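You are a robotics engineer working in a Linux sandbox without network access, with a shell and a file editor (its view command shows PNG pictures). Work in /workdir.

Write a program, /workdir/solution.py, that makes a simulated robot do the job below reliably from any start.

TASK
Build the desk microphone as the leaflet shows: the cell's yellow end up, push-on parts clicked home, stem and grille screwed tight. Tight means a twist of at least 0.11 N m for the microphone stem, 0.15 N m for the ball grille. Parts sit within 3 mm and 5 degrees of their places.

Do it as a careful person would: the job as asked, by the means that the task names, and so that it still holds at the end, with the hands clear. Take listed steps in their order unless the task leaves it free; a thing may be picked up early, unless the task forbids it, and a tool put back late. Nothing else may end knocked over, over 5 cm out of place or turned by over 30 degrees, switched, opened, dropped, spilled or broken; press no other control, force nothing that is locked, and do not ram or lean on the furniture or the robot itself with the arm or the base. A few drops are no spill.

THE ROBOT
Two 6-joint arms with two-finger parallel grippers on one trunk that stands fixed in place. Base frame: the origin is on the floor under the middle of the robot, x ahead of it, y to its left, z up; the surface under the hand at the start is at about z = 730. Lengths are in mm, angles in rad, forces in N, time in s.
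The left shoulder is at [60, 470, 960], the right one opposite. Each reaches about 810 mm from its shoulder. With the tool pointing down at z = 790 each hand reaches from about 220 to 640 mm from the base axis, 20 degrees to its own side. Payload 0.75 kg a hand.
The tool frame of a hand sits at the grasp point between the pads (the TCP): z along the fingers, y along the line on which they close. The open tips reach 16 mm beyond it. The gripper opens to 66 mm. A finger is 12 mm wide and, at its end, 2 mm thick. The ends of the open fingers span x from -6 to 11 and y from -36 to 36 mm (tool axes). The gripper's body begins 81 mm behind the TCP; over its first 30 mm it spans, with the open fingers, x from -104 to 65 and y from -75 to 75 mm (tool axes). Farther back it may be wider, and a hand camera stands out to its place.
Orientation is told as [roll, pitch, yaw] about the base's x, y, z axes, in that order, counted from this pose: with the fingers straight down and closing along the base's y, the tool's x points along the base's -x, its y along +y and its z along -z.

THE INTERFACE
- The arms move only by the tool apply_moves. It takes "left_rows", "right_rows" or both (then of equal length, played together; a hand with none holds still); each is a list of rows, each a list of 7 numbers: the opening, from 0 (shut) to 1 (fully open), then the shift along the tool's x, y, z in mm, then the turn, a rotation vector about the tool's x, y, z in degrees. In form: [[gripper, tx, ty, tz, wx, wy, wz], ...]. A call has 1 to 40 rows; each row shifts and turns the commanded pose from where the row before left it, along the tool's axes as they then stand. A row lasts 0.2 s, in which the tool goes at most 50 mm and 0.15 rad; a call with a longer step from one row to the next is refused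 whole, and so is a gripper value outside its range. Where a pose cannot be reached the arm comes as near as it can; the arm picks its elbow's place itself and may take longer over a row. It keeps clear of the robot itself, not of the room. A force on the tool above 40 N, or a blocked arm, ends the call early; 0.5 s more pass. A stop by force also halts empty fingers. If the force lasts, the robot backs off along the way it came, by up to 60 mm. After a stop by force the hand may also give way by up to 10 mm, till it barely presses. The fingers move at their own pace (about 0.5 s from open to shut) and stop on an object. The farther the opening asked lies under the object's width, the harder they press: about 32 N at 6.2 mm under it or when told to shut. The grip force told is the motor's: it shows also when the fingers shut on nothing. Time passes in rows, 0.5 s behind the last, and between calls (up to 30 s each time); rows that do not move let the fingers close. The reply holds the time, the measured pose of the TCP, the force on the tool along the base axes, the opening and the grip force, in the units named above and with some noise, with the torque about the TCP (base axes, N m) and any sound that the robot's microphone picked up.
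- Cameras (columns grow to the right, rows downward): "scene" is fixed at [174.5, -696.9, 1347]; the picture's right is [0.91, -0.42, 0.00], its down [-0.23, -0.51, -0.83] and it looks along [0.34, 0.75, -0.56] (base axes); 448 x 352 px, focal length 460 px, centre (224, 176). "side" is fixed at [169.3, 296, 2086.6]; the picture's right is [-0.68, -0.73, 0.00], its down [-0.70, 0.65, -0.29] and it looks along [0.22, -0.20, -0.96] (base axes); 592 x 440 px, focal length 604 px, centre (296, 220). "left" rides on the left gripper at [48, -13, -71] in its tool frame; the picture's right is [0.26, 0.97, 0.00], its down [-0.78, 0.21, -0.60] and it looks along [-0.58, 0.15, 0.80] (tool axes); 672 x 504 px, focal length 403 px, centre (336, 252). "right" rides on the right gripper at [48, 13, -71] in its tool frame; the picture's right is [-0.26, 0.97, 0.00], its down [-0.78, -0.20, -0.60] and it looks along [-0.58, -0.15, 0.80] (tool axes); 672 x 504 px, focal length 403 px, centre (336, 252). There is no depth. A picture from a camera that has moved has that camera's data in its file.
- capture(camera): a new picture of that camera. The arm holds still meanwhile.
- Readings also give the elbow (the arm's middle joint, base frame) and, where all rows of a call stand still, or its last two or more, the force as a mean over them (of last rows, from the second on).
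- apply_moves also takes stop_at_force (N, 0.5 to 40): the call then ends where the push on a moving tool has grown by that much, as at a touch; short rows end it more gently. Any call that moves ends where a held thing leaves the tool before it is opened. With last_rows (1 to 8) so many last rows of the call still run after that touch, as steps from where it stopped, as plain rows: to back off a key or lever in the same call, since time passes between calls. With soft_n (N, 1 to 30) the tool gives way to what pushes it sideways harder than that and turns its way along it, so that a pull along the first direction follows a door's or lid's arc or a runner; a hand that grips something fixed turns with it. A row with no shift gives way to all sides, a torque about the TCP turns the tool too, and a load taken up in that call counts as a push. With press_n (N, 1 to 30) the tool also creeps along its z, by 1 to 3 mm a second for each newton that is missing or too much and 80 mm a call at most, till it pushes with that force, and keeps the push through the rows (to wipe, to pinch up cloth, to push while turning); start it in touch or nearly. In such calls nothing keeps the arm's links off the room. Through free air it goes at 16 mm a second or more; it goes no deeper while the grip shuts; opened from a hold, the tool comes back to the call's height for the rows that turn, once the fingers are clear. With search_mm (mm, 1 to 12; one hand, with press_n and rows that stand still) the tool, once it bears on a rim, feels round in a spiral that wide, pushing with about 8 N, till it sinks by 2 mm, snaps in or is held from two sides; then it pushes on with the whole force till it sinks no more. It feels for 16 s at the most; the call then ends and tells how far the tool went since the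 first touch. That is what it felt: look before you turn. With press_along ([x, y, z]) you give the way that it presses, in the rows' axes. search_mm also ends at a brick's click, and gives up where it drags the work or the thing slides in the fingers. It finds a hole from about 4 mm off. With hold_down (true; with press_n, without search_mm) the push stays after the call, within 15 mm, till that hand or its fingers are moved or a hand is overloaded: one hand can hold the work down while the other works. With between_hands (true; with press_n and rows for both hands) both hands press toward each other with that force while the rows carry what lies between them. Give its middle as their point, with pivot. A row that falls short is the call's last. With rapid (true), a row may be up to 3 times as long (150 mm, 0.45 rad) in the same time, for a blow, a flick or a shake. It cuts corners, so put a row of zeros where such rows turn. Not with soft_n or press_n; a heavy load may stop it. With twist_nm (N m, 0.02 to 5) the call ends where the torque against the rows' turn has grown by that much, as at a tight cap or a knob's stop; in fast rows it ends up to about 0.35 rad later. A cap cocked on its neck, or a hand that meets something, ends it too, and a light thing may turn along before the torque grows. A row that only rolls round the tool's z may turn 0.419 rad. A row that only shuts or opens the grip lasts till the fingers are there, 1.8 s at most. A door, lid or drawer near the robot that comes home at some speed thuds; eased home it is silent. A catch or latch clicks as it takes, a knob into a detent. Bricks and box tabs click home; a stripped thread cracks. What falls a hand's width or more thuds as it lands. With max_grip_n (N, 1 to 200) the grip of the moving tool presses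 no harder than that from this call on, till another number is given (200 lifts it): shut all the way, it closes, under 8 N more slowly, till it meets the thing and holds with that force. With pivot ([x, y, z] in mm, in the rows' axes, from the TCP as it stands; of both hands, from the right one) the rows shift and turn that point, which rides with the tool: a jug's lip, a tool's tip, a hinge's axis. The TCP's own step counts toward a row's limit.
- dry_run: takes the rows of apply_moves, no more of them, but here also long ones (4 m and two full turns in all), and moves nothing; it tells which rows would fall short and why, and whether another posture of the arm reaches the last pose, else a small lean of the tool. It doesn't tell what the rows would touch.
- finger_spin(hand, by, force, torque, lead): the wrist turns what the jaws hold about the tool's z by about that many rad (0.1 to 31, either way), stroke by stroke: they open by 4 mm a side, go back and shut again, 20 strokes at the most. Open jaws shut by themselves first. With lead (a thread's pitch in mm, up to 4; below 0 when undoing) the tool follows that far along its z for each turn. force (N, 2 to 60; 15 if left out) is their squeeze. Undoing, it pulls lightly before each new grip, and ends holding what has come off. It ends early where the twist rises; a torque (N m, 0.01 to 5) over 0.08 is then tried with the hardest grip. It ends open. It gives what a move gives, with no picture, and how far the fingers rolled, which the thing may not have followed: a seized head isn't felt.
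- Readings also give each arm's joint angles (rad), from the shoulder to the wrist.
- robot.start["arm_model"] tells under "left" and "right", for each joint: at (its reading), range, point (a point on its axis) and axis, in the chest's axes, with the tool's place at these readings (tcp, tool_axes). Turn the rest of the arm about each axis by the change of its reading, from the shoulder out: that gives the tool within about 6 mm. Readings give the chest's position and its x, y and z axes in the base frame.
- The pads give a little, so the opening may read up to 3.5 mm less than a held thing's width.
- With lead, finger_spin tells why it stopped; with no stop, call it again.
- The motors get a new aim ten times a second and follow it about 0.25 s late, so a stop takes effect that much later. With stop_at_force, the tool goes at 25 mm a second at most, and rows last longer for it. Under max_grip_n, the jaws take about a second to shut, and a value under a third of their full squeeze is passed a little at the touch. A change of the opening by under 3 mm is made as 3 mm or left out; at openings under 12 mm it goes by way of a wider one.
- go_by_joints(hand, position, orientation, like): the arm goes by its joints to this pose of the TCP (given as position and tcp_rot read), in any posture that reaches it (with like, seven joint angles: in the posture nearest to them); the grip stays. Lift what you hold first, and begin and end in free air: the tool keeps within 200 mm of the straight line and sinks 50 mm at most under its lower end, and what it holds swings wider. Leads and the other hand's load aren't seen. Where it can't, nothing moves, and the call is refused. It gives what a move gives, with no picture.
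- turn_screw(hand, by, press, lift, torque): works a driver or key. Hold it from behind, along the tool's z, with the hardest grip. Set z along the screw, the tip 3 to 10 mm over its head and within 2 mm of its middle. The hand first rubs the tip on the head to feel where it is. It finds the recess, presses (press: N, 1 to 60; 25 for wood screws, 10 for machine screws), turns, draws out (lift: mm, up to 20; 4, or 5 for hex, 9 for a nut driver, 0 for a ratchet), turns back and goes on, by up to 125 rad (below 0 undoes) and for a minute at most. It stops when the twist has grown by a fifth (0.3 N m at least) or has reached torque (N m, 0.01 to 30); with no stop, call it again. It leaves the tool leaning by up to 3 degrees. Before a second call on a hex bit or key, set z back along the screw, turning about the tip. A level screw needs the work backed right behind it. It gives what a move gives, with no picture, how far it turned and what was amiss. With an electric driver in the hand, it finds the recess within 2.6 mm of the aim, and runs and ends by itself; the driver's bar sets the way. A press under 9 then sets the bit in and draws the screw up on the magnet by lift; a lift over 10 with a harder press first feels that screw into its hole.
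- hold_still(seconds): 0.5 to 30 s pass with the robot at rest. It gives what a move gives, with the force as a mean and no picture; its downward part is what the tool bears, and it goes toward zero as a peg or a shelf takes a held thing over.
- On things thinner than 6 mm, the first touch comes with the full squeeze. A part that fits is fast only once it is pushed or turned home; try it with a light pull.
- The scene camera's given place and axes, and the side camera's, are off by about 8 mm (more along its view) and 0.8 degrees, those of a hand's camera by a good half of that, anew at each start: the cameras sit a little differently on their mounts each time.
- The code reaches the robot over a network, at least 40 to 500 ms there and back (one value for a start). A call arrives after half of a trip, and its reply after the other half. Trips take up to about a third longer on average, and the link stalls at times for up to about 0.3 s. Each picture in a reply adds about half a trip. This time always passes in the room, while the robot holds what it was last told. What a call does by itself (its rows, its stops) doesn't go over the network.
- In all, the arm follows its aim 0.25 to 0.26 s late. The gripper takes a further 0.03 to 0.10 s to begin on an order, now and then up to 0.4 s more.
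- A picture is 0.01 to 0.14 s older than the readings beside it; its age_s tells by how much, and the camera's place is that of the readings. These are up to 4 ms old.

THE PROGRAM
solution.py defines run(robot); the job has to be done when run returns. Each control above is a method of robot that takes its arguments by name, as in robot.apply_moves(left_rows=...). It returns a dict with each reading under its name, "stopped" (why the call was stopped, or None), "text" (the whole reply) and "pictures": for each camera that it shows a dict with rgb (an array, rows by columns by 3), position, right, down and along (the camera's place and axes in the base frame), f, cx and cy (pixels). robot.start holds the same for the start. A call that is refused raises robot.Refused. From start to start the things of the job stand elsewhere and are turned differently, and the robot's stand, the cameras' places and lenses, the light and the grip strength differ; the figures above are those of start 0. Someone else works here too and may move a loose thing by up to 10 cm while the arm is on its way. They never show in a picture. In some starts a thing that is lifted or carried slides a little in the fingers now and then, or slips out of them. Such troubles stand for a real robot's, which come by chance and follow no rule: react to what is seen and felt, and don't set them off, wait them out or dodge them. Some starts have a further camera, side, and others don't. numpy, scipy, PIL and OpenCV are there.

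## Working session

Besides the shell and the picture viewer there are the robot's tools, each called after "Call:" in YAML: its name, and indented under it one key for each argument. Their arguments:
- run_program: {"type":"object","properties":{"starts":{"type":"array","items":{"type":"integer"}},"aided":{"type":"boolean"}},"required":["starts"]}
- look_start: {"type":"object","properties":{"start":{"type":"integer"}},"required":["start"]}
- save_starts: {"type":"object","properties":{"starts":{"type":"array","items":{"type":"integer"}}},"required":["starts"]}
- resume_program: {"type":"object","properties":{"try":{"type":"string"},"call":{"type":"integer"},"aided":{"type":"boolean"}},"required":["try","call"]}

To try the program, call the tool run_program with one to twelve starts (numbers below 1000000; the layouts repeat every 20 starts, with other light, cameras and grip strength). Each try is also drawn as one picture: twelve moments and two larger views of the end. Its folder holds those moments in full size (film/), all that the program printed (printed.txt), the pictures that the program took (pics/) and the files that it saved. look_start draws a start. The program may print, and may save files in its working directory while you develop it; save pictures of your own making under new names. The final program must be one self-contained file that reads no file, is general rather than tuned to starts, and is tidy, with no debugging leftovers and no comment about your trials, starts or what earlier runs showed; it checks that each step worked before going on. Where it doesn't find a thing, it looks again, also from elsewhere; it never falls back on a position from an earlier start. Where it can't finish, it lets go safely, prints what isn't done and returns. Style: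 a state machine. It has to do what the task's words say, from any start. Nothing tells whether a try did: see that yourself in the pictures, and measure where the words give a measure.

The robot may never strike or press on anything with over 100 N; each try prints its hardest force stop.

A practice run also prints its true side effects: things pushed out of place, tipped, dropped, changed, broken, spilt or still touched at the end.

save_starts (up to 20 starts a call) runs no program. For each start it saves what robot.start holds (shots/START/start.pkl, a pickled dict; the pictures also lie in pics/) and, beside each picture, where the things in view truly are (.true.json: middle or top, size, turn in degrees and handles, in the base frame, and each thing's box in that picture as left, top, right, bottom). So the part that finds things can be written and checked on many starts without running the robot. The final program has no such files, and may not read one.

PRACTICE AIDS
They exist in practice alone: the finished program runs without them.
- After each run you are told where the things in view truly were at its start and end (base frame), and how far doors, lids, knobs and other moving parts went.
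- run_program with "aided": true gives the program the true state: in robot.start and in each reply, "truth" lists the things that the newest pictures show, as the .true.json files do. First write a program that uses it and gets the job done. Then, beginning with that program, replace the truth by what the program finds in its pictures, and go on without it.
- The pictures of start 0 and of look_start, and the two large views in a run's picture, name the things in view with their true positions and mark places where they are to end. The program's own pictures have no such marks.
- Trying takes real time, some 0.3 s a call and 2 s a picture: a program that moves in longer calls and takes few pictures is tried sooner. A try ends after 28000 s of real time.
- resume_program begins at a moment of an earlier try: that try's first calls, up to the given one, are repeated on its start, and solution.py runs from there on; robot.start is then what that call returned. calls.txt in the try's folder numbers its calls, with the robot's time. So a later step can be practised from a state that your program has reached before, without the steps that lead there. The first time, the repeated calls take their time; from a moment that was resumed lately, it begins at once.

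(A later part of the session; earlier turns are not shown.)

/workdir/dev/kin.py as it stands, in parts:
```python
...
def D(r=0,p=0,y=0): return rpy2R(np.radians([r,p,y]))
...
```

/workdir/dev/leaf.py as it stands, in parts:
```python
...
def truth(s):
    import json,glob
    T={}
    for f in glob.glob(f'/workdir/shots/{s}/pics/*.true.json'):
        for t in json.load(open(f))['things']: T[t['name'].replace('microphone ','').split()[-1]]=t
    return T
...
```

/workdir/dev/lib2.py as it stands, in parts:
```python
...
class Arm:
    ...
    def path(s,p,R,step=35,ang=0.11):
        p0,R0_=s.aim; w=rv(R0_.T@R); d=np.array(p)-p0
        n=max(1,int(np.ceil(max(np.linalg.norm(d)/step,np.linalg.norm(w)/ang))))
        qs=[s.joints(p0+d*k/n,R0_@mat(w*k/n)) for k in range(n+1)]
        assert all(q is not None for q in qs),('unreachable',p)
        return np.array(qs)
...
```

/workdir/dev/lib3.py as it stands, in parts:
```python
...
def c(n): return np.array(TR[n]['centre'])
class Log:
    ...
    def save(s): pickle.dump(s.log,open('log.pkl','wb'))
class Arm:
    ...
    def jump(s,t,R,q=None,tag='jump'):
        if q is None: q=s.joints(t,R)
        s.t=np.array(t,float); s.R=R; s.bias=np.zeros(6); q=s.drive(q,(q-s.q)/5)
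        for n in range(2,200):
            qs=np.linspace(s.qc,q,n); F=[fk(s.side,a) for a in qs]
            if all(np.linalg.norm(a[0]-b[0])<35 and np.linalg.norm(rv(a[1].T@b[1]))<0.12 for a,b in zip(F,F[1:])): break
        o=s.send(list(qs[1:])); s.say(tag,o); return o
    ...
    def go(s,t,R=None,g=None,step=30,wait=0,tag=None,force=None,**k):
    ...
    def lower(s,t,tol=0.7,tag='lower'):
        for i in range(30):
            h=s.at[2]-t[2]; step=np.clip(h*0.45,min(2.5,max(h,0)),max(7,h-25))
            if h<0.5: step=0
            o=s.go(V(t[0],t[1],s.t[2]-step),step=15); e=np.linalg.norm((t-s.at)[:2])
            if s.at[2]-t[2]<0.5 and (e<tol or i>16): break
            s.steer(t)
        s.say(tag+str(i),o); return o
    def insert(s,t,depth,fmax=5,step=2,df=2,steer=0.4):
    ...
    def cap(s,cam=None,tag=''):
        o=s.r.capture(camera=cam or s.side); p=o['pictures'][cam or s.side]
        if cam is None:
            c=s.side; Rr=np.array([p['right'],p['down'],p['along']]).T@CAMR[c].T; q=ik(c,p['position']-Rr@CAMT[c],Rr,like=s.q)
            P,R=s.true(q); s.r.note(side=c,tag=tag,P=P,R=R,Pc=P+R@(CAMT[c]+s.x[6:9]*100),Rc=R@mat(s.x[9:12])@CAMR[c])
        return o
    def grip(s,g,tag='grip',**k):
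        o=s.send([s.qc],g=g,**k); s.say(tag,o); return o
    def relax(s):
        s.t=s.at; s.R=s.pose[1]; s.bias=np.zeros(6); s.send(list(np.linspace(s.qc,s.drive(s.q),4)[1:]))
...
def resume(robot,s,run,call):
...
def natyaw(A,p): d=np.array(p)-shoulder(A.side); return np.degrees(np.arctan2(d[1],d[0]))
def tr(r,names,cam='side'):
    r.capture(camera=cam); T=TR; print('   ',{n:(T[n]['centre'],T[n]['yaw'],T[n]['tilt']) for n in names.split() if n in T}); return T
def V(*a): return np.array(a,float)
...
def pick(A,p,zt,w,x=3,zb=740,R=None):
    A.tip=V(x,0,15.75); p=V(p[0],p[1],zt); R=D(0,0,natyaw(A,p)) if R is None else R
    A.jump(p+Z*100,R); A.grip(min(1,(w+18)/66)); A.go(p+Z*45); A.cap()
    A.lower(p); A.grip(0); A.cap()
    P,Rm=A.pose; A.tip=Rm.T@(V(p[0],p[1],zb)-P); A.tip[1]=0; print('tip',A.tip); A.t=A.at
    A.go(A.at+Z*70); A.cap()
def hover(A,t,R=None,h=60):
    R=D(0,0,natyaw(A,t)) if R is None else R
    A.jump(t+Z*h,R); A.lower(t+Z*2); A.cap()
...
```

View /workdir/start0/pics/000_scene.png

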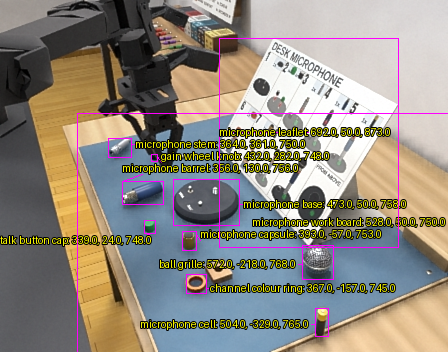

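```bash
cd /workdir; cat dev/lay.py; python dev/lay.py; cat dev/mont.py; ls v | head -80; cat dev/leaf.py
```

```text
import sys; sys.path.insert(0,'/workdir/dev')
from leaf import *
for s in range(20):
    T=truth(s); b=np.array(T['base']['centre'])
    print(s,'base',b[:2].round(), ' '.join(f"{n}({T[n]['centre'][0]:.0f},{T[n]['centre'][1]:.0f}"+(f",y{T[n]['yaw']:.0f}" if n in('stem','barrel') else '')+")" for n in 'cap knob stem barrel cell ring capsule grille'.split() if n in T))
print(list(T))
0 base [473.  50.] cap(339,24) knob(432,282) stem(364,361,y39) barrel(356,130,y9) cell(504,-329) ring(367,-157) capsule(393,-57) grille(572,-218)
1 base [ 423. -100.] cap(378,150) knob(424,266) stem(535,208,y-117) barrel(303,257,y-4) cell(501,-209) ring(339,-434) capsule(293,-88) grille(315,-235)
2 base [423. -50.] cap(409,322) knob(525,195) stem(305,279,y-114) barrel(400,250,y-81) cell(324,-19) ring(319,-293) capsule(464,-160) grille(543,-322)
3 base [473. -50.] cap(364,-74) knob(487,57) stem(353,307,y-121) barrel(442,128,y8) cell(360,-150) ring(468,-262) capsule(510,-390) grille(556,-270)
4 base [ 423. -100.] cap(457,225) knob(451,276) stem(420,82,y119) barrel(321,233,y45) cell(467,22) ring(387,-350) capsule(291,-384) grille(431,-449)
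5 base [423.   0.] cap(350,-128) knob(401,316) stem(352,328,y140) barrel(321,139,y-126) cell(315,-240) ring(496,-143) capsule(416,-125) grille(466,-317)
6 base [473. 100.] cap(564,356) knob(457,441) stem(441,348,y-59) barrel(517,257,y-11) cell(458,-102) ring(382,-187) capsule(554,-118) grille(531,-271)
7 base [373. 100.] cap(380,450) knob(414,202) stem(318,461,y-161) barrel(278,253,y-166) cell(273,-244) ring(443,-199) capsule(282,-139) grille(297,-23)
8 base [423. 100.] cap(316,81) knob(374,242) stem(302,349,y125) barrel(469,441,y-153) cell(422,-274) ring(307,-46) capsule(486,-269) grille(505,-196)
9 base [473. -50.] cap(414,215) knob(549,72) stem(486,113,y-166) barrel(374,290,y49) cell(374,-396) ring(428,-196) capsule(488,50) grille(554,-313)
10 base [423. 100.] cap(388,398) knob(508,201) stem(525,347,y126) barrel(427,472,y171) cell(291,-49) ring(514,-197) capsule(392,-59) grille(351,-242)
11 base [423.   0.] cap(298,245) knob(333,108) stem(379,137,y169) barrel(412,305,y50) cell(466,-96) ring(497,-271) capsule(518,-322) grille(306,-217)
12 base [523.   0.] cap(436,127) knob(418,-5) stem(560,368,y-7) barrel(521,152,y-161) cell(485,-333) ring(562,-311) capsule(390,-319) grille(552,-191)
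13 base [423. -50.] cap(292,54) knob(449,193) stem(415,326,y-127) barrel(514,198,y2) cell(349,-148) ring(360,-306) capsule(290,-332) grille(421,-216)
14 base [423. -50.] cap(490,109) knob(453,54) stem(399,149,y-162) barrel(438,312,y52) cell(391,-169) ring(325,-312) capsule(486,-399) grille(537,-313)
15 base [423. 100.] cap(469,198) knob(363,224) stem(411,252,y177) barrel(521,384,y38) cell(391,-63) ring(496,-256) capsule(385,-216) grille(310,47)
16 base [423.   0.] cap(320,369) knob(340,234) stem(419,370,y62) barrel(398,209,y-138) cell(412,-210) ring(307,-265) capsule(348,-131) grille(417,-125)
17 base [ 423. -100.] cap(317,-81) knob(526,166) stem(447,238,y39) barrel(413,169,y-43) cell(335,12) ring(501,-388) capsule(299,-39) grille(375,-224)
18 base [373. 100.] cap(419,227) knob(344,238) stem(464,298,y-66) barrel(296,318,y-127) cell(361,-104) ring(483,-188) capsule(346,-68) grille(373,-174)
19 base [423. -50.] cap(450,184) knob(375,342) stem(508,216,y91) barrel(430,262,y39) cell(351,60) ring(422,-234) capsule(405,-404) grille(505,-243)
['cell', 'ring', 'knob', 'cap', 'stem', 'barrel', 'grille', 'capsule', 'base', 'board', 'leaflet']
import sys,cv2,numpy as np,os
# usage: mont.py out cols scale rot files...
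out,cols,sc,rot=sys.argv[1],int(sys.argv[2]),float(sys.argv[3]),int(sys.argv[4])
ims=[]
for f in sys.argv[5:]:
    crop=None
    if ':' in f: f,c=f.split(':'); crop=list(map(int,c.split(',')))
    i=cv2.imread(f)
    if crop: i=i[crop[1]:crop[3],crop[0]:crop[2]]
    if rot: i=i[::-1,::-1].copy()
    i=cv2.resize(i,None,fx=sc,fy=sc,interpolation=cv2.INTER_CUBIC if sc>1 else cv2.INTER_AREA)
    cv2.putText(i,os.path.basename(f)[:-4],(3,14),0,0.5,(0,255,255),1)
    ims.append(i)
h=max(i.shape[0] for i in ims); w=max(i.shape[1] for i in ims)
ims=[cv2.copyMakeBorder(i,0,h-i.shape[0],0,w-i.shape[1],0) for i in ims]
while len(ims)%cols: ims.append(ims[0]*0)
cv2.imwrite(out,np.vstack([np.hstack(ims[r:r+cols]) for r in range(0,len(ims),cols)]))
a.png
b.png
scene0.png
scene1.png
tex.png
import sys; sys.path.insert(0,'/workdir/dev')
from kin import *
np.set_printoptions(suppress=True,linewidth=200)
def load(run,cams=('left','right')):
    log=pickle.load(open(f'/workdir/runs/{run}/log.pkl','rb')); out=[]
    for i,e in enumerate(log):
        if 'left_position' in e['out']: last=e['out']
        for c,p in e['out'].get('pictures',{}).items():
            if c in cams:
                d=dict(p); d['bgr']=cv2.imdecode(p['png'],1); d['rgb']=d['bgr'][:,:,::-1]; d['cam']=c; d['i']=i; d['o']=last; d['e']=e; d['run']=run
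                d['Rc']=np.array([p['right'],p['down'],p['along']]).T; d['pc']=np.array(p['position'])
                out.append(d)
    return out
S=2.0; M=10  # texture: px per mm, margin
def K(f=402.8): return np.array([[f,0,335.5],[0,f,251.5],[0,0,1.]])
A=np.array([[S,0,M*S],[0,S,M*S],[0,0,1.]])   # leaflet mm (u right, v down) -> texture px
SZ=(int((420+2*M)*S),int((297+2*M)*S))
def Hof(r,t): R=mat(r); return K()@np.c_[R[:,0],R[:,1],t]@np.linalg.inv(A)
def fmask(ps):
    mx=np.percentile(np.array([p['bgr'].max(2) for p in ps if p['o'][p['cam']+'_width']>60]),92,axis=0)
    return cv2.dilate((mx<95).astype(np.uint8),np.ones((9,9),np.uint8))
def warp(p,r,t,img=None):
    H=Hof(r,t); fl=cv2.WARP_INVERSE_MAP|cv2.INTER_CUBIC
    w=cv2.warpPerspective(p['bgr'] if img is None else img,H,SZ,flags=fl)
    m=cv2.warpPerspective(1-p['fm'],H,SZ,flags=cv2.WARP_INVERSE_MAP|cv2.INTER_NEAREST)
    return w,m
def ng(w,m):
    g=cv2.cvtColor(w,cv2.COLOR_BGR2GRAY).astype(np.float32)
    mm=m.copy(); mm[:30]=0; mm[-30:]=0; mm[:,:30]=0; mm[:,-30:]=0
    return g/np.percentile(g[mm>0],80) if mm.sum()>100 else g
def track(p,tex,pts,r,t,rad=10,hw=14):
    w,m=warp(p,r,t); g=ng(w,m); ids=[];uv=[]; H=Hof(r,t)
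    for k,(x,y) in enumerate(pts):
        a=hw+rad
        if x<a or y<a or x>=SZ[0]-a or y>=SZ[1]-a or m[y-hw-2:y+hw+3,x-hw-2:x+hw+3].min()==0: continue
        c=cv2.matchTemplate(g[y-a:y+a+1,x-a:x+a+1],tex[y-hw:y+hw+1,x-hw:x+hw+1],cv2.TM_CCOEFF_NORMED)
        _,v,_,(i,j)=cv2.minMaxLoc(c)
        if v<0.85 or min(i,j)==0 or max(i,j)==2*rad: continue
        gx=(c[j,i+1]-c[j,i-1])/2; gy=(c[j+1,i]-c[j-1,i])/2
        Hs=np.array([[c[j,i+1]+c[j,i-1]-2*v,(c[j+1,i+1]+c[j-1,i-1]-c[j+1,i-1]-c[j-1,i+1])/4],[0,c[j+1,i]+c[j-1,i]-2*v]]); Hs[1,0]=Hs[0,1]
        if np.linalg.eigvalsh(Hs).max()>-1e-3: continue
        d=-np.linalg.solve(Hs,[gx,gy])
        if np.abs(d).max()>1: continue
        q=H@[x+i-rad+d[0],y+j-rad+d[1],1]; ids.append(k); uv.append(q[:2]/q[2])
    return np.array(ids,int),np.array(uv)
def pnp(X,uv,r,t):
    X3=np.c_[X,np.zeros(len(X))]; keep=np.ones(len(X),bool)
    for th in (3,1.5,1.0,1.0):
        _,r,t=cv2.solvePnP(X3[keep],uv[keep],K(),None,r.reshape(3,1).copy(),t.reshape(3,1).copy(),True); r=r.ravel(); t=t.ravel()
        e=np.linalg.norm(cv2.projectPoints(X3,r,t,K(),None)[0][:,0]-uv,axis=1); keep=e<th
        if keep.sum()<10: return None
    return r,t,keep,np.sqrt(np.mean(e[keep]**2))
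sift=cv2.SIFT_create(contrastThreshold=0.02)
def leafworld(bx,by,tilt=30):
    a=np.radians(tilt); Rl=np.array([[0,-1,0],[-np.sin(a),0,-np.cos(a)],[np.cos(a),0,-np.sin(a)]]).T
    return Rl,np.array([bx+123+297*np.sin(a),by+210,745+297*np.cos(a)])
def initial(p,kp,des,Rl,pl):
    R=p['Rc'].T@Rl; t=p['Rc'].T@(pl-p['pc']); r=rv(R)
    w,m=warp(p,r,t)
    if m.sum()<20000: return None
    k2,d2=sift.detectAndCompute(cv2.cvtColor(w,cv2.COLOR_BGR2GRAY),cv2.erode(m,np.ones((7,7),np.uint8)))
    if d2 is None or len(k2)<10: return None
    ms=[a for a,b in cv2.BFMatcher().knnMatch(d2,des,k=2) if a.distance<0.8*b.distance and np.hypot(*np.subtract(k2[a.queryIdx].pt,kp[a.trainIdx].pt))<120]
    if len(ms)<10: return None
    uv=cv2.perspectiveTransform(np.array([[k2[a.queryIdx].pt for a in ms]]),Hof(r,t))[0]
    X=np.array([kp[a.trainIdx].pt for a in ms])/S-M
    okk,r,t,inl=cv2.solvePnPRansac(np.c_[X,np.zeros(len(X))],uv,K(),None,r.reshape(3,1).copy(),t.reshape(3,1).copy(),True,reprojectionError=3)
    if not okk or len(inl)<8: return None
    return r.ravel(),t.ravel()
def poses(run,bx,by,fms=None):
    tex,t8,m,pts=pickle.load(open('/workdir/dev/tex.pkl','rb')); kp,des=sift.detectAndCompute(t8,m); X=pts/S-M
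    ps=load(run); Rl,pl=leafworld(bx,by)
    for c in ('left','right'):
        q=[p for p in ps if p['cam']==c]; fm=fmask(q)
        for p in q: p['fm']=fm
    for p in ps:
        rt=initial(p,kp,des,Rl,pl)
        if rt is None: continue
        for rep in range(3):
            ids,uv=track(p,tex,pts,*rt); res=pnp(X[ids],uv,*rt) if len(ids)>15 else None
            if res is None: break
            rt=res[:2]
        if res is None: continue
        p['r'],p['t']=rt; p['n']=res[2].sum(); p['rms']=res[3]; p['X']=X[ids][res[2]]; p['uv']=uv[res[2]]
    return ps
def truth(s):
    import json,glob
    T={}
    for f in glob.glob(f'/workdir/shots/{s}/pics/*.true.json'):
        for t in json.load(open(f))['things']: T[t['name'].replace('microphone ','').split()[-1]]=t
    return T
CAMR={'left':mat([-0.5441,-0.4188,1.2639]),'right':mat([-0.4487,-0.5827,1.7593])}
CAMT={'left':np.array([48.0,-12.7,-70.6]),'right':np.array([48.0,12.7,-70.6])}
def truecam(p):
    Rl,pl,sc=pickle.load(open('/workdir/dev/leafpose.pkl','rb'))
    R=Rl@mat(p['r']).T; return pl+p['b']-R@p['t']*sc,R
```

View /workdir/v/tex.png

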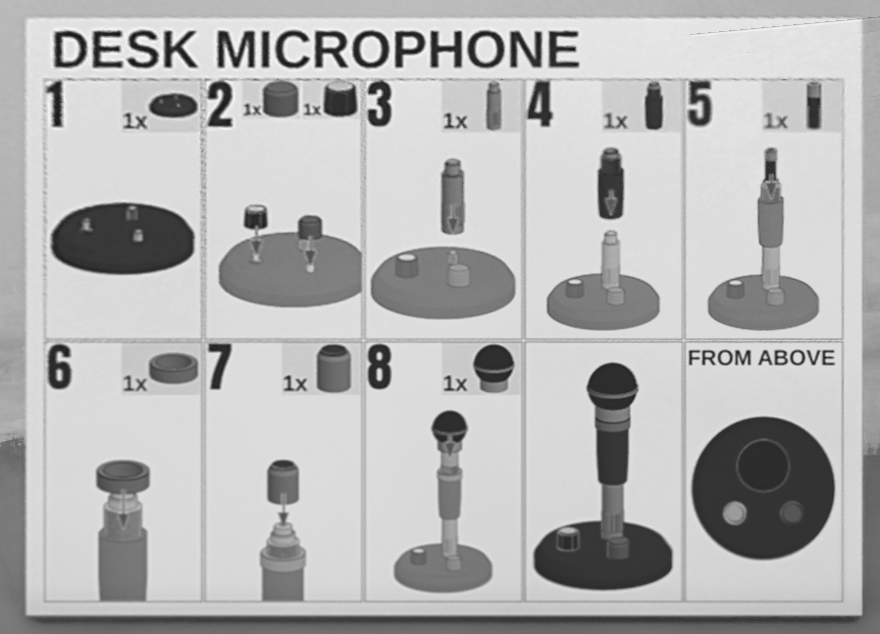

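```bash
cd /workdir; python - <<'E'
import sys; sys.path.insert(0,'dev')
from leaf import *
for s in (0,1,19):
    T=truth(s)
    for k,t in T.items(): print(s,{a:b for a,b in t.items() if a not in('box',)})
for s in range(20):
    T=truth(s); print(s,[(k,t['tilt'],t['centre'][2]) for k,t in T.items() if k in('cell','ring','capsule','grille','cap','knob')])
E
cat dev/geo.py dev/fing.py dev/leaf7.py; cat dev/x_cal.py
```

```text
0 {'name': 'microphone cell', 'centre': [504.0, -329.0, 765.0], 'size': [14.0, 14.0, 50.0], 'yaw': 100.0, 'tilt': 0, 'foot_top_z': [740.0, 790.0]}
0 {'name': 'channel colour ring', 'centre': [367.0, -157.0, 745.0], 'size': [35.0, 35.0, 10.0], 'yaw': 122.0, 'tilt': 0, 'foot_top_z': [740.0, 750.0]}
0 {'name': 'gain wheel knob', 'centre': [432.0, 282.0, 748.0], 'size': [22.0, 22.0, 17.0], 'yaw': -44.0, 'tilt': 0, 'foot_top_z': [740.0, 757.0]}
0 {'name': 'talk button cap', 'centre': [339.0, 24.0, 748.0], 'size': [22.0, 22.0, 16.0], 'yaw': -111.0, 'tilt': 0, 'foot_top_z': [740.0, 756.0]}
0 {'name': 'microphone stem', 'centre': [364.0, 361.0, 750.0], 'size': [21.0, 21.0, 72.0], 'yaw': 39.0, 'tilt': 90, 'foot_top_z': [740.0, 761.0]}
0 {'name': 'microphone barrel', 'centre': [356.0, 130.0, 756.0], 'size': [32.0, 32.0, 87.0], 'yaw': 9.0, 'tilt': 90, 'foot_top_z': [740.0, 772.0]}
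0 {'name': 'ball grille', 'centre': [572.0, -218.0, 768.0], 'size': [49.0, 49.0, 56.0], 'yaw': -110.0, 'tilt': 0, 'foot_top_z': [740.0, 795.0]}
0 {'name': 'microphone capsule', 'centre': [393.0, -57.0, 753.0], 'size': [24.0, 24.0, 27.0], 'yaw': 159.0, 'tilt': 0, 'foot_top_z': [740.0, 767.0]}
0 {'name': 'microphone base', 'centre': [473.0, 50.0, 758.0], 'size': [140.0, 140.0, 36.0], 'yaw': -90.0, 'tilt': 0, 'foot_top_z': [740.0, 776.0]}
0 {'name': 'microphone work board', 'centre': [528.0, 50.0, 750.0], 'size': [760.0, 530.0, 40.0], 'yaw': -90.0, 'tilt': 0, 'foot_top_z': [730.0, 770.0]}
0 {'name': 'microphone leaflet', 'centre': [692.0, 50.0, 873.0], 'size': [420.0, 193.0, 265.0], 'yaw': -90.0, 'tilt': 0, 'foot_top_z': [740.0, 1005.0]}
1 {'name': 'microphone cell', 'centre': [501.0, -209.0, 765.0], 'size': [14.0, 14.0, 50.0], 'yaw': -35.0, 'tilt': 0, 'foot_top_z': [740.0, 790.0]}
1 {'name': 'channel colour ring', 'centre': [339.0, -434.0, 745.0], 'size': [35.0, 35.0, 10.0], 'yaw': 14.0, 'tilt': 0, 'foot_top_z': [740.0, 750.0]}
1 {'name': 'gain wheel knob', 'centre': [424.0, 266.0, 748.0], 'size': [22.0, 22.0, 17.0], 'yaw': -56.0, 'tilt': 0, 'foot_top_z': [740.0, 757.0]}
1 {'name': 'talk button cap', 'centre': [378.0, 150.0, 748.0], 'size': [22.0, 22.0, 16.0], 'yaw': 151.0, 'tilt': 0, 'foot_top_z': [740.0, 756.0]}
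1 {'name': 'microphone stem', 'centre': [535.0, 208.0, 750.0], 'size': [21.0, 21.0, 72.0], 'yaw': -117.0, 'tilt': 90, 'foot_top_z': [740.0, 761.0]}
1 {'name': 'microphone barrel', 'centre': [303.0, 257.0, 756.0], 'size': [32.0, 32.0, 87.0], 'yaw': -4.0, 'tilt': 90, 'foot_top_z': [740.0, 772.0]}
1 {'name': 'ball grille', 'centre': [315.0, -235.0, 768.0], 'size': [49.0, 49.0, 56.0], 'yaw': -74.0, 'tilt': 0, 'foot_top_z': [740.0, 795.0]}
1 {'name': 'microphone capsule', 'centre': [293.0, -88.0, 753.0], 'size': [24.0, 24.0, 27.0], 'yaw': 137.0, 'tilt': 0, 'foot_top_z': [740.0, 767.0]}
1 {'name': 'microphone base', 'centre': [423.0, -100.0, 758.0], 'size': [140.0, 140.0, 36.0], 'yaw': -90.0, 'tilt': 0, 'foot_top_z': [740.0, 776.0]}
1 {'name': 'microphone work board', 'centre': [478.0, -100.0, 750.0], 'size': [760.0, 530.0, 40.0], 'yaw': -90.0, 'tilt': 0, 'foot_top_z': [730.0, 770.0]}
1 {'name': 'microphone leaflet', 'centre': [642.0, -100.0, 873.0], 'size': [420.0, 193.0, 265.0], 'yaw': -90.0, 'tilt': 0, 'foot_top_z': [740.0, 1005.0]}
19 {'name': 'microphone cell', 'centre': [351.0, 60.0, 765.0], 'size': [14.0, 14.0, 50.0], 'yaw': 163.0, 'tilt': 0, 'foot_top_z': [740.0, 790.0]}
19 {'name': 'channel colour ring', 'centre': [422.0, -234.0, 745.0], 'size': [35.0, 35.0, 10.0], 'yaw': 149.0, 'tilt': 0, 'foot_top_z': [740.0, 750.0]}
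19 {'name': 'gain wheel knob', 'centre': [375.0, 342.0, 741.0], 'size': [22.0, 22.0, 17.0], 'yaw': 2.0, 'tilt': 90, 'foot_top_z': [727.0, 754.0]}
19 {'name': 'talk button cap', 'centre': [450.0, 184.0, 748.0], 'size': [22.0, 22.0, 16.0], 'yaw': -153.0, 'tilt': 0, 'foot_top_z': [740.0, 756.0]}
19 {'name': 'microphone stem', 'centre': [508.0, 216.0, 750.0], 'size': [21.0, 21.0, 72.0], 'yaw': 91.0, 'tilt': 90, 'foot_top_z': [740.0, 761.0]}
19 {'name': 'microphone barrel', 'centre': [430.0, 262.0, 756.0], 'size': [32.0, 32.0, 87.0], 'yaw': 39.0, 'tilt': 90, 'foot_top_z': [740.0, 772.0]}
19 {'name': 'ball grille', 'centre': [505.0, -243.0, 768.0], 'size': [49.0, 49.0, 56.0], 'yaw': -85.0, 'tilt': 0, 'foot_top_z': [740.0, 795.0]}
19 {'name': 'microphone capsule', 'centre': [405.0, -404.0, 753.0], 'size': [24.0, 24.0, 27.0], 'yaw': 150.0, 'tilt': 0, 'foot_top_z': [740.0, 767.0]}
19 {'name': 'microphone base', 'centre': [423.0, -50.0, 758.0], 'size': [140.0, 140.0, 36.0], 'yaw': -90.0, 'tilt': 0, 'foot_top_z': [740.0, 776.0]}
19 {'name': 'microphone work board', 'centre': [478.0, -50.0, 750.0], 'size': [760.0, 530.0, 40.0], 'yaw': -90.0, 'tilt': 0, 'foot_top_z': [730.0, 770.0]}
19 {'name': 'microphone leaflet', 'centre': [642.0, -50.0, 873.0], 'size': [420.0, 193.0, 265.0], 'yaw': -90.0, 'tilt': 0, 'foot_top_z': [740.0, 1005.0]}
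0 [('cell', 0, 765.0), ('ring', 0, 745.0), ('knob', 0, 748.0), ('cap', 0, 748.0), ('grille', 0, 768.0), ('capsule', 0, 753.0)]
1 [('cell', 0, 765.0), ('ring', 0, 745.0), ('knob', 0, 748.0), ('cap', 0, 748.0), ('grille', 0, 768.0), ('capsule', 0, 753.0)]
2 [('cell', 0, 765.0), ('ring', 0, 745.0), ('knob', 0, 748.0), ('cap', 0, 748.0), ('grille', 0, 768.0), ('capsule', 0, 753.0)]
3 [('cell', 0, 765.0), ('ring', 0, 745.0), ('knob', 0, 748.0), ('cap', 0, 748.0), ('grille', 0, 768.0), ('capsule', 0, 753.0)]
4 [('cell', 0, 765.0), ('ring', 0, 745.0), ('knob', 0, 748.0), ('cap', 0, 748.0), ('grille', 0, 768.0), ('capsule', 0, 753.0)]
5 [('cell', 0, 765.0), ('ring', 0, 745.0), ('knob', 0, 748.0), ('cap', 0, 748.0), ('grille', 0, 768.0), ('capsule', 0, 753.0)]
6 [('cell', 0, 765.0), ('ring', 0, 745.0), ('knob', 0, 748.0), ('cap', 0, 748.0), ('grille', 0, 768.0), ('capsule', 0, 753.0)]
7 [('cell', 0, 765.0), ('ring', 0, 745.0), ('knob', 0, 748.0), ('cap', 0, 748.0), ('grille', 0, 768.0), ('capsule', 0, 753.0)]
8 [('cell', 0, 765.0), ('ring', 0, 745.0), ('knob', 0, 748.0), ('cap', 0, 748.0), ('grille', 0, 768.0), ('capsule', 0, 753.0)]
9 [('cell', 0, 765.0), ('ring', 0, 745.0), ('knob', 0, 748.0), ('cap', 0, 748.0), ('grille', 0, 768.0), ('capsule', 0, 753.0)]
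10 [('cell', 0, 765.0), ('ring', 0, 745.0), ('knob', 0, 748.0), ('cap', 0, 748.0), ('grille', 0, 768.0), ('capsule', 0, 753.0)]
11 [('cell', 0, 765.0), ('ring', 0, 745.0), ('knob', 0, 748.0), ('cap', 0, 748.0), ('grille', 0, 768.0), ('capsule', 0, 753.0)]
12 [('cell', 0, 765.0), ('ring', 0, 745.0), ('knob', 0, 748.0), ('cap', 0, 748.0), ('grille', 0, 768.0), ('capsule', 0, 753.0)]
13 [('cell', 0, 765.0), ('ring', 0, 745.0), ('knob', 0, 748.0), ('cap', 0, 748.0), ('grille', 0, 768.0), ('capsule', 0, 753.0)]
14 [('cell', 0, 765.0), ('ring', 0, 745.0), ('knob', 0, 748.0), ('cap', 0, 748.0), ('grille', 0, 768.0), ('capsule', 0, 753.0)]
15 [('cell', 0, 765.0), ('ring', 0, 745.0), ('knob', 0, 748.0), ('cap', 0, 748.0), ('grille', 0, 768.0), ('capsule', 0, 753.0)]
16 [('cell', 0, 765.0), ('ring', 0, 745.0), ('knob', 0, 748.0), ('cap', 0, 748.0), ('grille', 0, 768.0), ('capsule', 0, 753.0)]
17 [('cell', 0, 765.0), ('ring', 0, 745.0), ('knob', 0, 748.0), ('cap', 0, 748.0), ('grille', 0, 768.0), ('capsule', 0, 753.0)]
18 [('cell', 0, 765.0), ('ring', 0, 745.0), ('knob', 0, 748.0), ('cap', 0, 748.0), ('grille', 0, 768.0), ('capsule', 0, 753.0)]
19 [('cell', 0, 765.0), ('ring', 0, 745.0), ('knob', 90, 741.0), ('cap', 0, 748.0), ('grille', 0, 768.0), ('capsule', 0, 753.0)]
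from leaf import *
def proj(p,X):
    Y=(np.asarray(X,float)-p['e']['Pc'])@p['e']['Rc']; return Y[...,:2]/Y[...,2:]*402.8+[335.5,251.5]
def rect(p,o,a,b,ra,rb,s=6,grid=10,gain=1.0):
    o,a,b=map(lambda v:np.array(v,float),(o,a,b))
    u=np.arange(ra[0],ra[1],1/s); v=np.arange(rb[1],rb[0],-1/s)
    uv=proj(p,o+u[None,:,None]*a+v[:,None,None]*b).astype(np.float32)
    im=np.clip(cv2.remap(p['bgr'],uv[...,0],uv[...,1],cv2.INTER_CUBIC)*gain,0,255).astype(np.uint8)
    for x in range(int(np.ceil(ra[0]/grid))*grid,ra[1],grid):
        cv2.putText(im,str(x),(int((x-ra[0])*s)+1,10),0,0.35,(0,255,255))
        for y in range(int(np.ceil(rb[0]/grid))*grid,rb[1],grid):
            cv2.drawMarker(im,(int(round((x-ra[0])*s)),int(round((rb[1]-y)*s))),(0,0,255),cv2.MARKER_CROSS,5); cv2.putText(im,str(y),(0,int((rb[1]-y)*s)),0,0.35,(0,255,255))
    return im
def tile(ims,cols,out='/workdir/v/a.png'):
    h=max(i.shape[0] for i in ims); w=max(i.shape[1] for i in ims)
    ims=[cv2.copyMakeBorder(i,0,h-i.shape[0],0,w-i.shape[1],0) for i in ims]
    while len(ims)%cols: ims.append(ims[0]*0)
    cv2.imwrite(out,np.vstack([np.hstack(ims[r:r+cols]) for r in range(0,len(ims),cols)]))
def ray(p,uv): d=p['e']['Rc']@np.r_[(np.array(uv)-[335.5,251.5])/402.8,1]; return d/np.linalg.norm(d)
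def prep(bgr): return cv2.GaussianBlur(np.sqrt(bgr.astype(np.float32)+4)*16,(0,0),0.8)
def edges(img,uv,n,k):
    t=np.arange(-k-1,k+1.01,0.5); tan=n[:,::-1]*[1,-1]; prof=0
    for a in (-1,0,1):
        q=(uv[:,None]+tan[:,None]*a+n[:,None]*t[None,:,None]).astype(np.float32)
        prof=prof+cv2.remap(img,q[...,0],q[...,1],cv2.INTER_LINEAR,borderMode=cv2.BORDER_REPLICATE)/3
    g=np.linalg.norm(prof[:,2:]-prof[:,:-2],axis=2); t=t[1:-1]
    pk=(g[:,1:-1]>=g[:,2:])&(g[:,1:-1]>g[:,:-2])
    sc=np.where(pk,g[:,1:-1]*np.exp(-0.5*(t[1:-1]/k)**2),0); j=sc.argmax(1)+1; i=np.arange(len(uv))
    a,b,c=g[i,j-1],g[i,j],g[i,j+1]
    return t[j]+0.25*(a-c)/np.minimum(a-2*b+c,-1e-6),np.where(sc.max(1)>0,b,0)
from geo import *
from scipy.optimize import least_squares
fits=pickle.load(open('fits.pkl','rb')); V=[]
for s in (0,5,11):
    ps=load(f'003_start{s}')
    for c in ('left','right'):
        for p in [p for p in ps if p['cam']==c][-5:]:
            if p['o'][c+'_width']>15: V.append((s,c,p,prep(p['bgr']),p['o'][c+'_width']))
keys=list(fits)
def segs(g,w,c):
    xa,xb,zt,dy,th,al,sl,be,ga,dz=g; out=[]
    far=1 if c=='left' else -1
    for sy in (1,-1):
        A=np.array([xa,w/2+dy,zt]); B=np.array([xb,w/2+dy,zt]); A2=A+[0,th,dz]
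        L=[(A,B,0.15,0.85,8),(B,B+np.array([-al,sl,-1])*25,0.08,1,14),(A2,A2+np.array([be,ga,-1])*20,0.08,1,14)]
        for a,b,t0,t1,n in L:
            t=np.linspace(t0,t1,n)[:,None]; out.append(np.c_[(a+(b-a)*t)*[1,sy,1],np.tile((b-a)*[1,sy,1],(n,1))])
    return np.vstack(out)
def pr(X,s,c,d):
    x=fits[s,c]; Y=(X-CAMT[c]-x[6:9]*100-d[:3])@(mat(x[9:12]+[0,0,d[3]])@CAMR[c]); return Y[:,:2]/Y[:,2:]*402.8+[335.5,251.5]
z=np.r_[[8,-3,17,0.5,1.5,0.35,0,0.35,0.5,0],np.zeros(24)]
def cur(z,v):
    s,c,p,img,w=v; S=segs(z[:10],w,c); k=keys.index((s,c)); d=z[10+4*k:14+4*k]
    uv=pr(S[:,:3],s,c,d); t=pr(S[:,:3]+S[:,3:]*1e-3,s,c,d)-uv; t/=np.linalg.norm(t,axis=1,keepdims=True); return uv,t[:,::-1]*[1,-1]
for k in (14,10,6,4,3,2,2):
    obs=[]
    for v in V:
        uv,n=cur(z,v); o,g=edges(v[3],uv,n,k); obs.append((uv+n*o[:,None],n,g>6))
    f=lambda z:np.concatenate([(((cur(z,v)[0]-q)*n).sum(1)*m) for v,(q,n,m) in zip(V,obs)]+[z[10:]*np.tile([3,3,3,100],6),[z[9]*3]])
    r=least_squares(f,z,loss='cauchy',f_scale=max(0.3,k/6)); z=r.x
    print(k,np.round(z[:10],3),np.median(abs(r.fun)))
print(np.round(z[10:].reshape(6,4)*[1,1,1,57.3],2))
ims=[]
for v in V[0:8:2]+V[-8::2]:
    im=cv2.resize(np.clip(v[2]['bgr']*1.5,0,255).astype(np.uint8),None,fx=1,fy=1)
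    for u in cur(z,v)[0]: cv2.circle(im,tuple(np.round(u).astype(int)),1,(0,0,255),-1)
    ims.append(im[100:380,110:560])
tile(ims,4)
from leaf import *
from scipy.optimize import least_squares
ps=pickle.load(open('cal.pkl','rb')); Rl,pl,sc=pickle.load(open('leafpose.pkl','rb'))
def readq(p):
    c=p['cam']; Rr=p['Rc']@CAMR[c].T; Pr=p['pc']-Rr@CAMT[c]; q=ik(c,Pr,Rr,like=q6(p['o'],c))
    return q if q is not None else q6(p['o'],c)
def model(p,x):
    c=p['cam']; q=p['q']+x[:6]
    P,R=fk(c,q); S=shoulder(c); T=mat(np.r_[x[15:17],0])
    return S+T@(P+R@(CAMT[c]+x[6:9]*100)-S)+x[12:15]*100,T@R@mat(x[9:12])@CAMR[c]
tiles=[]; fits={}
for s in (0,5,11):
  for c in ('left','right'):
    g=[p for p in ps if p['s']==s and p['cam']==c and p['n']>25 and p['i']>0]
    for p in g:
        p['q']=readq(p); p['W']=pl+p['b']+np.c_[p['X'],np.zeros(len(p['X']))]@Rl.T*sc
    w=np.ones(17)*0.1; w[9:12]=20; w[6:9]=3
    def res(p,x):
        P,R=model(p,x); Y=(p['W']-P)@R; return (Y[:,:2]/Y[:,2:]*402.8+[335.5,251.5]-p['uv']).ravel()/np.sqrt(len(Y))
    for rep in range(4):
        r=least_squares(lambda x:np.concatenate([res(p,x) for p in g]+[x*w]),np.zeros(17)); x=r.x
        e=np.array([np.linalg.norm(res(p,x)) for p in g]); 
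        if s==5 and c=='right' and rep==0:
            for p,a in zip(g,e): 
                if a>2: print(p['i'],round(a,1),np.round(p['q'],2),p['n'],p['rms'],np.round(res(p,x).reshape(-1,2).mean(0)*np.sqrt(p['n']),1),p['age_s'])
        if rep<3: g=[p for p,a in zip(g,e) if a<2.5*np.median(e)]
    print(s,c,len(g),'rms',np.round(np.sqrt((e**2).mean()),2),'off',np.round(np.degrees(x[:6]),1),'cam',np.round(x[6:9]*100,1),np.round(np.degrees(x[9:12]),1),'sh',np.round(x[12:15]*100,1),np.round(np.degrees(x[15:17]),2))
    fits[s,c]=x
    p=[p for p in load(f'003_start{s}') if p['cam']==c][-4]; im=cv2.resize(np.clip(p['bgr']*1.5,0,255).astype(np.uint8),None,fx=3,fy=3,interpolation=cv2.INTER_CUBIC); wd=p['o'][c+'_width']
    for sy in (-1,1):
        for sx in (-6,6):
            Y=(np.array([sx,sy*wd/2,16])-CAMT[c]-x[6:9]*100)@(mat(x[9:12])@CAMR[c]); u=Y[:2]/Y[2]*402.8+[335.5,251.5]
            cv2.circle(im,tuple(np.round(u*3+1).astype(int)),3,(0,0,255),-1)
    tiles.append(im[120*3:280*3,230*3:440*3])
cv2.imwrite('../v/a.png',np.vstack([np.hstack(tiles[0::2]),np.hstack(tiles[1::2])])); pickle.dump(fits,open('fits.pkl','wb'))
def run(robot):
    r=Log(robot)
    try: main(r)
    finally: r.save()
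def main(r):
    L=Arm(r,'left'); R=Arm(r,'right')
    T={t['name']:t for t in r.last['truth']['things']} if isinstance(r.last['truth'],dict) else {t['name']:t for t in r.last['truth']}
    b=np.array(T['microphone base']['centre'])
    rng=np.random.default_rng(1)
    L.go([300,330,1020],D()); R.go([300,-330,1020],D())
    print(r.dry_run(left_rows=[[1,-500,0,0,0,0,0]])['text'])
    for A,sg in ((L,1),(R,-1)):
        n=0
        while n<36:
            p=np.array([rng.uniform(300,b[0]+10),b[1]+sg*rng.uniform(-100,300),rng.uniform(850,1000)])
            aim=np.array([b[0]+150,b[1]+rng.uniform(-120,120)])-p[:2]
            yaw=np.degrees(np.arctan2(aim[1],aim[0]))+rng.uniform(-15,15)-sg*15
            Rr=D(rng.uniform(-12,12),rng.uniform(-35,0),yaw) if n%2 else D(0,0,yaw)
            if sg*p[1]<-60: continue
            try: A.go(p,Rr,wait=1,quiet=True)
            except AssertionError: continue
            A.cap(); n+=1
        A.go([380,sg*100,900],D(),wait=1); A.cap()
        for y in (-40,-20,0,20,40,20,0,-20,-40,0):
            A.go([380,sg*100,900],D(0,0,y),wait=1,quiet=True); A.cap()
        for ax in range(3):
            for d in [2]*8+[-2]*10:
                A.go(A.cp+np.eye(3)[ax]*d,A.cR,quiet=True)
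        o=r.hold_still(seconds=3); r.note(side=A.side,cp=A.cp,cR=A.cR)
        for g in (0.75,0.5,0.3,0.0,1.0):
            A.go(A.cp,A.cR,g=g,wait=3); A.cap()
        A.go([300,sg*330,1020],D())
```

```bash
cd /workdir; tail -5 runs/019_start11/calls.txt; tail -30 runs/019_start11/printed.txt | cut -c1-220
cat > dev/x_14.py <<'E'
def run(robot):
    r,L,R=resume(robot,11,'019_start11',461)
    try: main(r,L,R)
    finally: r.save()
def main(r,L,R):
    A=R; p=c('capsule'); t=V(p[0],p[1],p[2]+13.5); ln=lambda p,l=20:D(0,-l,natyaw(A,p))
    print(t)
    A.tip=V(5,0,15.75); A.grip(0); A.jump(t+Z*30,ln(t,10)); A.lower(t+Z*2); L.cap()
    A.insert(t,8,fmax=32,df=3); L.cap(); A.relax(); A.go(A.at+Z*60,step=12); tr(r,'cell barrel ring capsule','left')
    p=c('grille'); pick(A,p,765,49,x=0); A.go(A.at+Z*130)
    p=c('capsule'); t=V(p[0],p[1],p[2]+13.5)
    hover(A,t,h=35); L.cap(); A.insert(t,38,fmax=8); A.cap(); tr(r,'cell barrel ring capsule grille','left')
E
cat dev/kin.py dev/lib3.py dev/x_14.py > solution.py
```

```text
457 504.3 s apply_moves
458 505.4 s apply_moves
459 507.3 s apply_moves
460 507.5 s capture
461 507.8 s capture
396 r f4 at [324.4 -13.7 883.8] err [0.9 0.1 1.3] [ 0.4  0.1 -0.1] F [1.6, 1.3, 9.0] Tz -0.01 w 32.7 
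397 r f6 at [324.2 -15.  883.5] err [ 0.7 -1.2  1.6] [ 0.1  0.3 -0.2] F [-0.4, -2.5, 9.4] Tz -0.05 w 32.3 
401 r grip at [323.9 -16.7 883.5] err [-0.3 -1.6 -0. ] [-0.4  0.1  0.1] F [-0.6, 0.0, -1.7] Tz -0.01 w 49.4 
    {'cell': ([323.0, -14.0, 893.0], 129.0, 0), 'barrel': ([324.0, -14.0, 868.0], 71.0, 0), 'ring': ([324.0, -15.0, 889.0], -148.0, 0)}
404 r jump at [ 518.9 -327.2  843. ] err [ 0.9 -5.2 -1. ] [ 0.1  0.  -0.5] F [1.5, 0.2, 1.7] Tz -0.01 w 49.4 
405 r grip at [ 518.9 -328.2  842.1] err [ 0.9 -6.2 -1.9] [-0.2  0.  -0.4] F [-0.6, -0.1, 1.8] Tz 0.03 w 42.2 
416 r lower8 at [ 518.2 -321.9  742.3] err [0.2 0.1 0. ] [ 0.7  0.3 -0.9] F [-3.5, -2.3, 4.3] Tz 0.02 w 42.6 
417 r grip at [ 518.3 -322.6  742.3] err [ 0.3 -0.6  0. ] [ 1.1  0.4 -1.3] F [-2.2, -0.2, 4.9] Tz -0.01 w 22.8 
tip [ 3.93  0.   17.82]
422 r jump at [322.1 -17.4 944.8] err [-1.4 -3.6 -1.2] [-0.3  0.1  0.2] F [-2.8, -6.5, -1.5] Tz 0.08 w 22.8 
436 r lower13 at [323.3 -14.5 912.5] err [-0.2 -0.7  0.2] [0.  0.2 0.1] F [-0.6, -2.0, -1.4] Tz 0.02 w 22.8 
438 r f0 at [322.7 -12.5 911.7] err [-0.8  1.3  1.4] [0.7 0.3 0.1] F [-0.2, 1.6, 1.8] Tz -0.08 w 22.8 
439 r f3 at [323.  -12.4 911.1] err [-0.5  1.4  1.5] [0.6 0.1 0.2] F [0.0, 1.7, 8.0] Tz 0.0 w 22.8 
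440 r f6 at [323.  -12.6 911. ] err [-0.5  1.2  2.1] [ 0.4 -0.1  0.4] F [-0.7, 1.2, 10.4] Tz 0.0 w 22.8 
441 r f9 at [323.  -12.8 910.9] err [-0.5  1.   2.1] [ 0.3 -0.2  0.3] F [-0.5, -0.1, 12.4] Tz 0.04 w 22.8 
442 r f12 at [322.8 -13.5 910.9] err [-0.7  0.3  2.2] [ 0.1 -0.2  0.4] F [-1.3, 0.1, 15.7] Tz 0.0 w 22.8 
443 r f15 at [322.6 -14.4 910. ] err [-0.9 -0.6  1.3] [-0.2 -0.3  0.5] F [-0.6, 1.3, 16.4] Tz -0.02 w 22.8 
444 r f18 at [322.6 -15.  906.8] err [-0.9 -1.2 -0.9] [-0.6 -0.1  0.5] F [1.3, 4.5, 18.3] Tz 0.09 w 23.2 
445 r f12 at [322.9 -15.1 906.2] err [-0.6 -1.3  1.5] [-0.5 -0.2  0.4] F [-1.2, 1.5, 15.6] Tz 0.06 w 22.8 
446 r f15 at [323.7 -13.9 905.8] err [ 0.2 -0.1  1.8] [-0.2 -0.5  0.4] F [-0.9, -0.2, 17.9] Tz 0.08 w 22.8 
447 r f18 at [322.9 -13.9 904. ] err [-0.6 -0.1  0.4] [-0.4 -0.2  0.6] F [1.4, 3.1, 21.5] Tz -0.01 w 23.2 
448 r f12 at [323.5 -13.5 903.9] err [-0.   0.3  2.1] [-0.2 -0.4  0.6] F [0.1, 1.5, 19.1] Tz 0.05 w 22.8 
449 r f15 at [323.4 -13.6 903.8] err [-0.1  0.2  2.1] [-0.1 -0.5  0.6] F [1.8, 4.8, 20.1] Tz 0.01 w 22.8 
450 r f18 at [323.4 -13.9 903.8] err [-0.1 -0.1  2.2] [-0.1 -0.6  0.6] F [2.0, 4.7, 22.8] Tz 0.09 w 22.8 
451 r f21 at [323.2 -14.1 903.7] err [-0.3 -0.3  2.1] [-0.2 -0.6  0.6] F [1.3, 4.4, 25.7] Tz 0.04 w 22.8 
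452 r f24 at [323.2 -14.3 903.6] err [-0.3 -0.5  2.1] [-0.3 -0.6  0.7] F [2.8, 5.8, 29.4] Tz 0.04 w 22.8 
453 r f27 at [323.  -15.2 903.6] err [-0.5 -1.4  2.2] [-0.4 -0.6  0.7] F [1.0, 3.8, 31.5] Tz 0.05 w 22.8 
454 r f30 at [322.9 -15.3 903.5] err [-0.6 -1.5  2.1] [-0.5 -0.6  0.7] F [0.0, 2.5, 32.8] Tz 0.07 w 22.8 
458 r grip at [322.8 -15.3 903.9] err [-0.1 -0.1  0.4] [0.1 0.2 0.1] F [0.5, 1.4, -1.5] Tz -0.09 w 38.0 
    {'cell': ([324.0, -15.0, 893.0], 127.0, 1), 'barrel': ([324.0, -14.0, 868.0], 71.0, 1), 'ring': ([324.0, -15.0, 889.0], -149.0, 1), 'capsule': ([324.0, -15.0, 919.0], -20.0, 1)}
```

Call:
resume_program:
  try: "019_start11"
  call: 461
  aided: true

```text
start 11: the program ran to its end; ended at 586 s after 83 calls; force stops 0; side effects: mic grille is still touched; picture: runs/020_start11/film.png
truly, at the start (base frame, mm): microphone cell middle [466.0, -96.0, 765.0], turned 103.0 degrees; channel colour ring middle [497.0, -271.0, 745.0], turned 168.0 degrees; gain wheel knob middle [333.0, 108.0, 748.0], turned -64.0 degrees; talk button cap middle [298.0, 245.0, 748.0], turned 142.0 degrees; microphone stem middle [379.0, 137.0, 750.0], turned 169.0 degrees; microphone barrel middle [412.0, 305.0, 756.0], turned 50.0 degrees; ball grille middle [306.0, -217.0, 768.0], turned -7.0 degrees; microphone capsule middle [518.0, -322.0, 753.0], turned -51.0 degrees; microphone base middle [423.0, 0.0, 758.0], turned -90.0 degrees; microphone work board middle [478.0, 0.0, 750.0], turned -90.0 degrees; microphone leaflet middle [642.0, 0.0, 873.0], turned -90.0 degrees
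truly, at the end (base frame, mm): channel colour ring middle [325.0, -14.0, 889.0], turned -149.0 degrees; gain wheel knob middle [271.0, -3.0, 774.0], turned -89.0 degrees; talk button cap middle [290.0, -56.0, 773.0], turned 125.0 degrees; microphone stem middle [324.0, -14.0, 800.0], turned 107.0 degrees; microphone barrel middle [324.0, -13.0, 868.0], turned 71.0 degrees; ball grille middle [325.0, -12.0, 926.0], turned -1.0 degrees; microphone capsule middle [325.0, -12.0, 918.0], turned -21.0 degrees; microphone base middle [303.0, -21.0, 758.0], turned -70.0 degrees; microphone work board middle [478.0, 0.0, 750.0], turned -90.0 degrees; microphone leaflet middle [642.0, 0.0, 873.0], turned -90.0 degrees
 -14.2 919.6] err [-0.   0.8 -1.8] [0.1 0.  0.2] F [2.5, 4.6, 1.6] Tz -0.02 w 45.2 
522 r f4 at [323.9 -14.2 919.5] err [-0.1  0.8 -1. ] [0.1 0.  0.2] F [1.4, 1.3, 1.1] Tz -0.07 w 45.2 
523 r f6 at [323.6 -16.  917.5] err [-0.4 -1.  -2.9] [-0.3  0.1  0.2] F [0.7, -0.4, -0.3] Tz 0.01 w 45.2 
524 r f2 at [324.8 -15.2 916.8] err [ 0.8 -0.2 -1.6] [-0.1 -0.1  0.2] F [2.5, 4.0, 1.2] Tz 0.02 w 45.2 
525 r f4 at [324.2 -14.6 914.9] err [ 0.2  0.4 -2.8] [ 0.  -0.   0.2] F [1.8, 2.3, 0.9] Tz -0.01 w 45.2 
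526 r f0 at [323.9 -14.5 914.5] err [-0.1  0.5 -1.3] [0.1 0.1 0.2] F [0.2, 0.9, -0.7] Tz -0.07 w 45.2 
527 r f2 at [324.6 -14.5 913.6] err [ 0.6  0.5 -1.8] [ 0.1 -0.1  0.2] F [1.1, 1.9, 0.9] Tz -0.07 w 45.2 
528 r f4 at [323.7 -15.6 910.6] err [-0.3 -0.6 -3.9] [-0.2  0.1  0.2] F [1.8, 3.3, 1.0] Tz -0.1 w 45.2 
529 r f0 at [323.5 -15.  910.1] err [-0.5 -0.  -1.4] [-0.   0.1  0.2] F [-0.1, 0.7, 0.4] Tz -0.05 w 45.2 
530 r f2 at [323.9 -15.6 907.1] err [-0.1 -0.6 -3.9] [-0.1  0.1  0.2] F [2.5, 4.8, 2.5] Tz -0.01 w 45.2 
531 r f0 at [323.9 -15.7 907.1] err [-0.1 -0.7 -0.9] [-0.1  0.1  0.2] F [-1.2, -2.0, -0.7] Tz 0.0 w 45.2 
532 r f2 at [324.5 -15.  905.7] err [ 0.5  0.  -2.3] [ 0.1 -0.   0.2] F [2.7, 4.3, 1.8] Tz -0.03 w 45.2 
533 r f0 at [324.4 -14.8 904.7] err [ 0.4  0.2 -1.9] [0.2 0.  0.2] F [2.7, 5.4, 1.3] Tz -0.07 w 45.2 
534 r f2 at [323.9 -15.3 903.6] err [-0.1 -0.3 -2. ] [0.  0.1 0.2] F [2.4, 3.9, 2.0] Tz -0.08 w 45.2 
535 r f4 at [323.9 -15.2 901. ] err [-0.1 -0.2 -3.5] [0.1 0.1 0.3] F [2.1, 2.6, 1.5] Tz -0.03 w 45.2 
536 r f0 at [324.2 -15.7 900.9] err [ 0.2 -0.7 -1. ] [0.  0.  0.2] F [-0.9, -0.4, -0.1] Tz -0.03 w 45.2 
537 r f2 at [324.3 -15.7 898.2] err [ 0.3 -0.7 -3.6] [0.1 0.  0.2] F [-1.3, -1.5, -0.3] Tz -0.03 w 44.8 
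538 r f0 at [324.5 -15.3 898.2] err [ 0.5 -0.3 -0.9] [ 0.2 -0.   0.3] F [1.1, 1.2, 2.4] Tz 0.03 w 44.8 
539 r f2 at [325.2 -14.6 898.2] err [ 1.2  0.4 -0.9] [ 0.4 -0.1  0.3] F [3.4, 3.9, 7.7] Tz -0.04 w 44.8 
540 r f4 at [325.2 -14.6 898.2] err [ 1.2  0.4 -0.9] [ 0.4 -0.1  0.3] F [3.6, 4.1, 8.8] Tz 0.0 w 44.8 
541 r f6 at [325.2 -14.6 898.2] err [ 1.2  0.4 -1. ] [ 0.4 -0.1  0.2] F [1.9, 2.3, 8.5] Tz -0.03 w 44.8 
542 r f8 at [324.9 -15.  898.2] err [ 0.9 -0.  -0.9] [ 0.3 -0.   0.2] F [-0.7, -1.5, 7.8] Tz 0.02 w 44.8 
    {'cell': ([325.0, -13.0, 893.0], 127.0, 1), 'barrel': ([324.0, -13.0, 868.0], 71.0, 1), 'ring': ([325.0, -14.0, 889.0], -149.0, 1), 'capsule': ([325.0, -12.0, 918.0], -21.0, 1), 'grille': ([325.0, -12.0, 926.0], -1.0, 1)}
```

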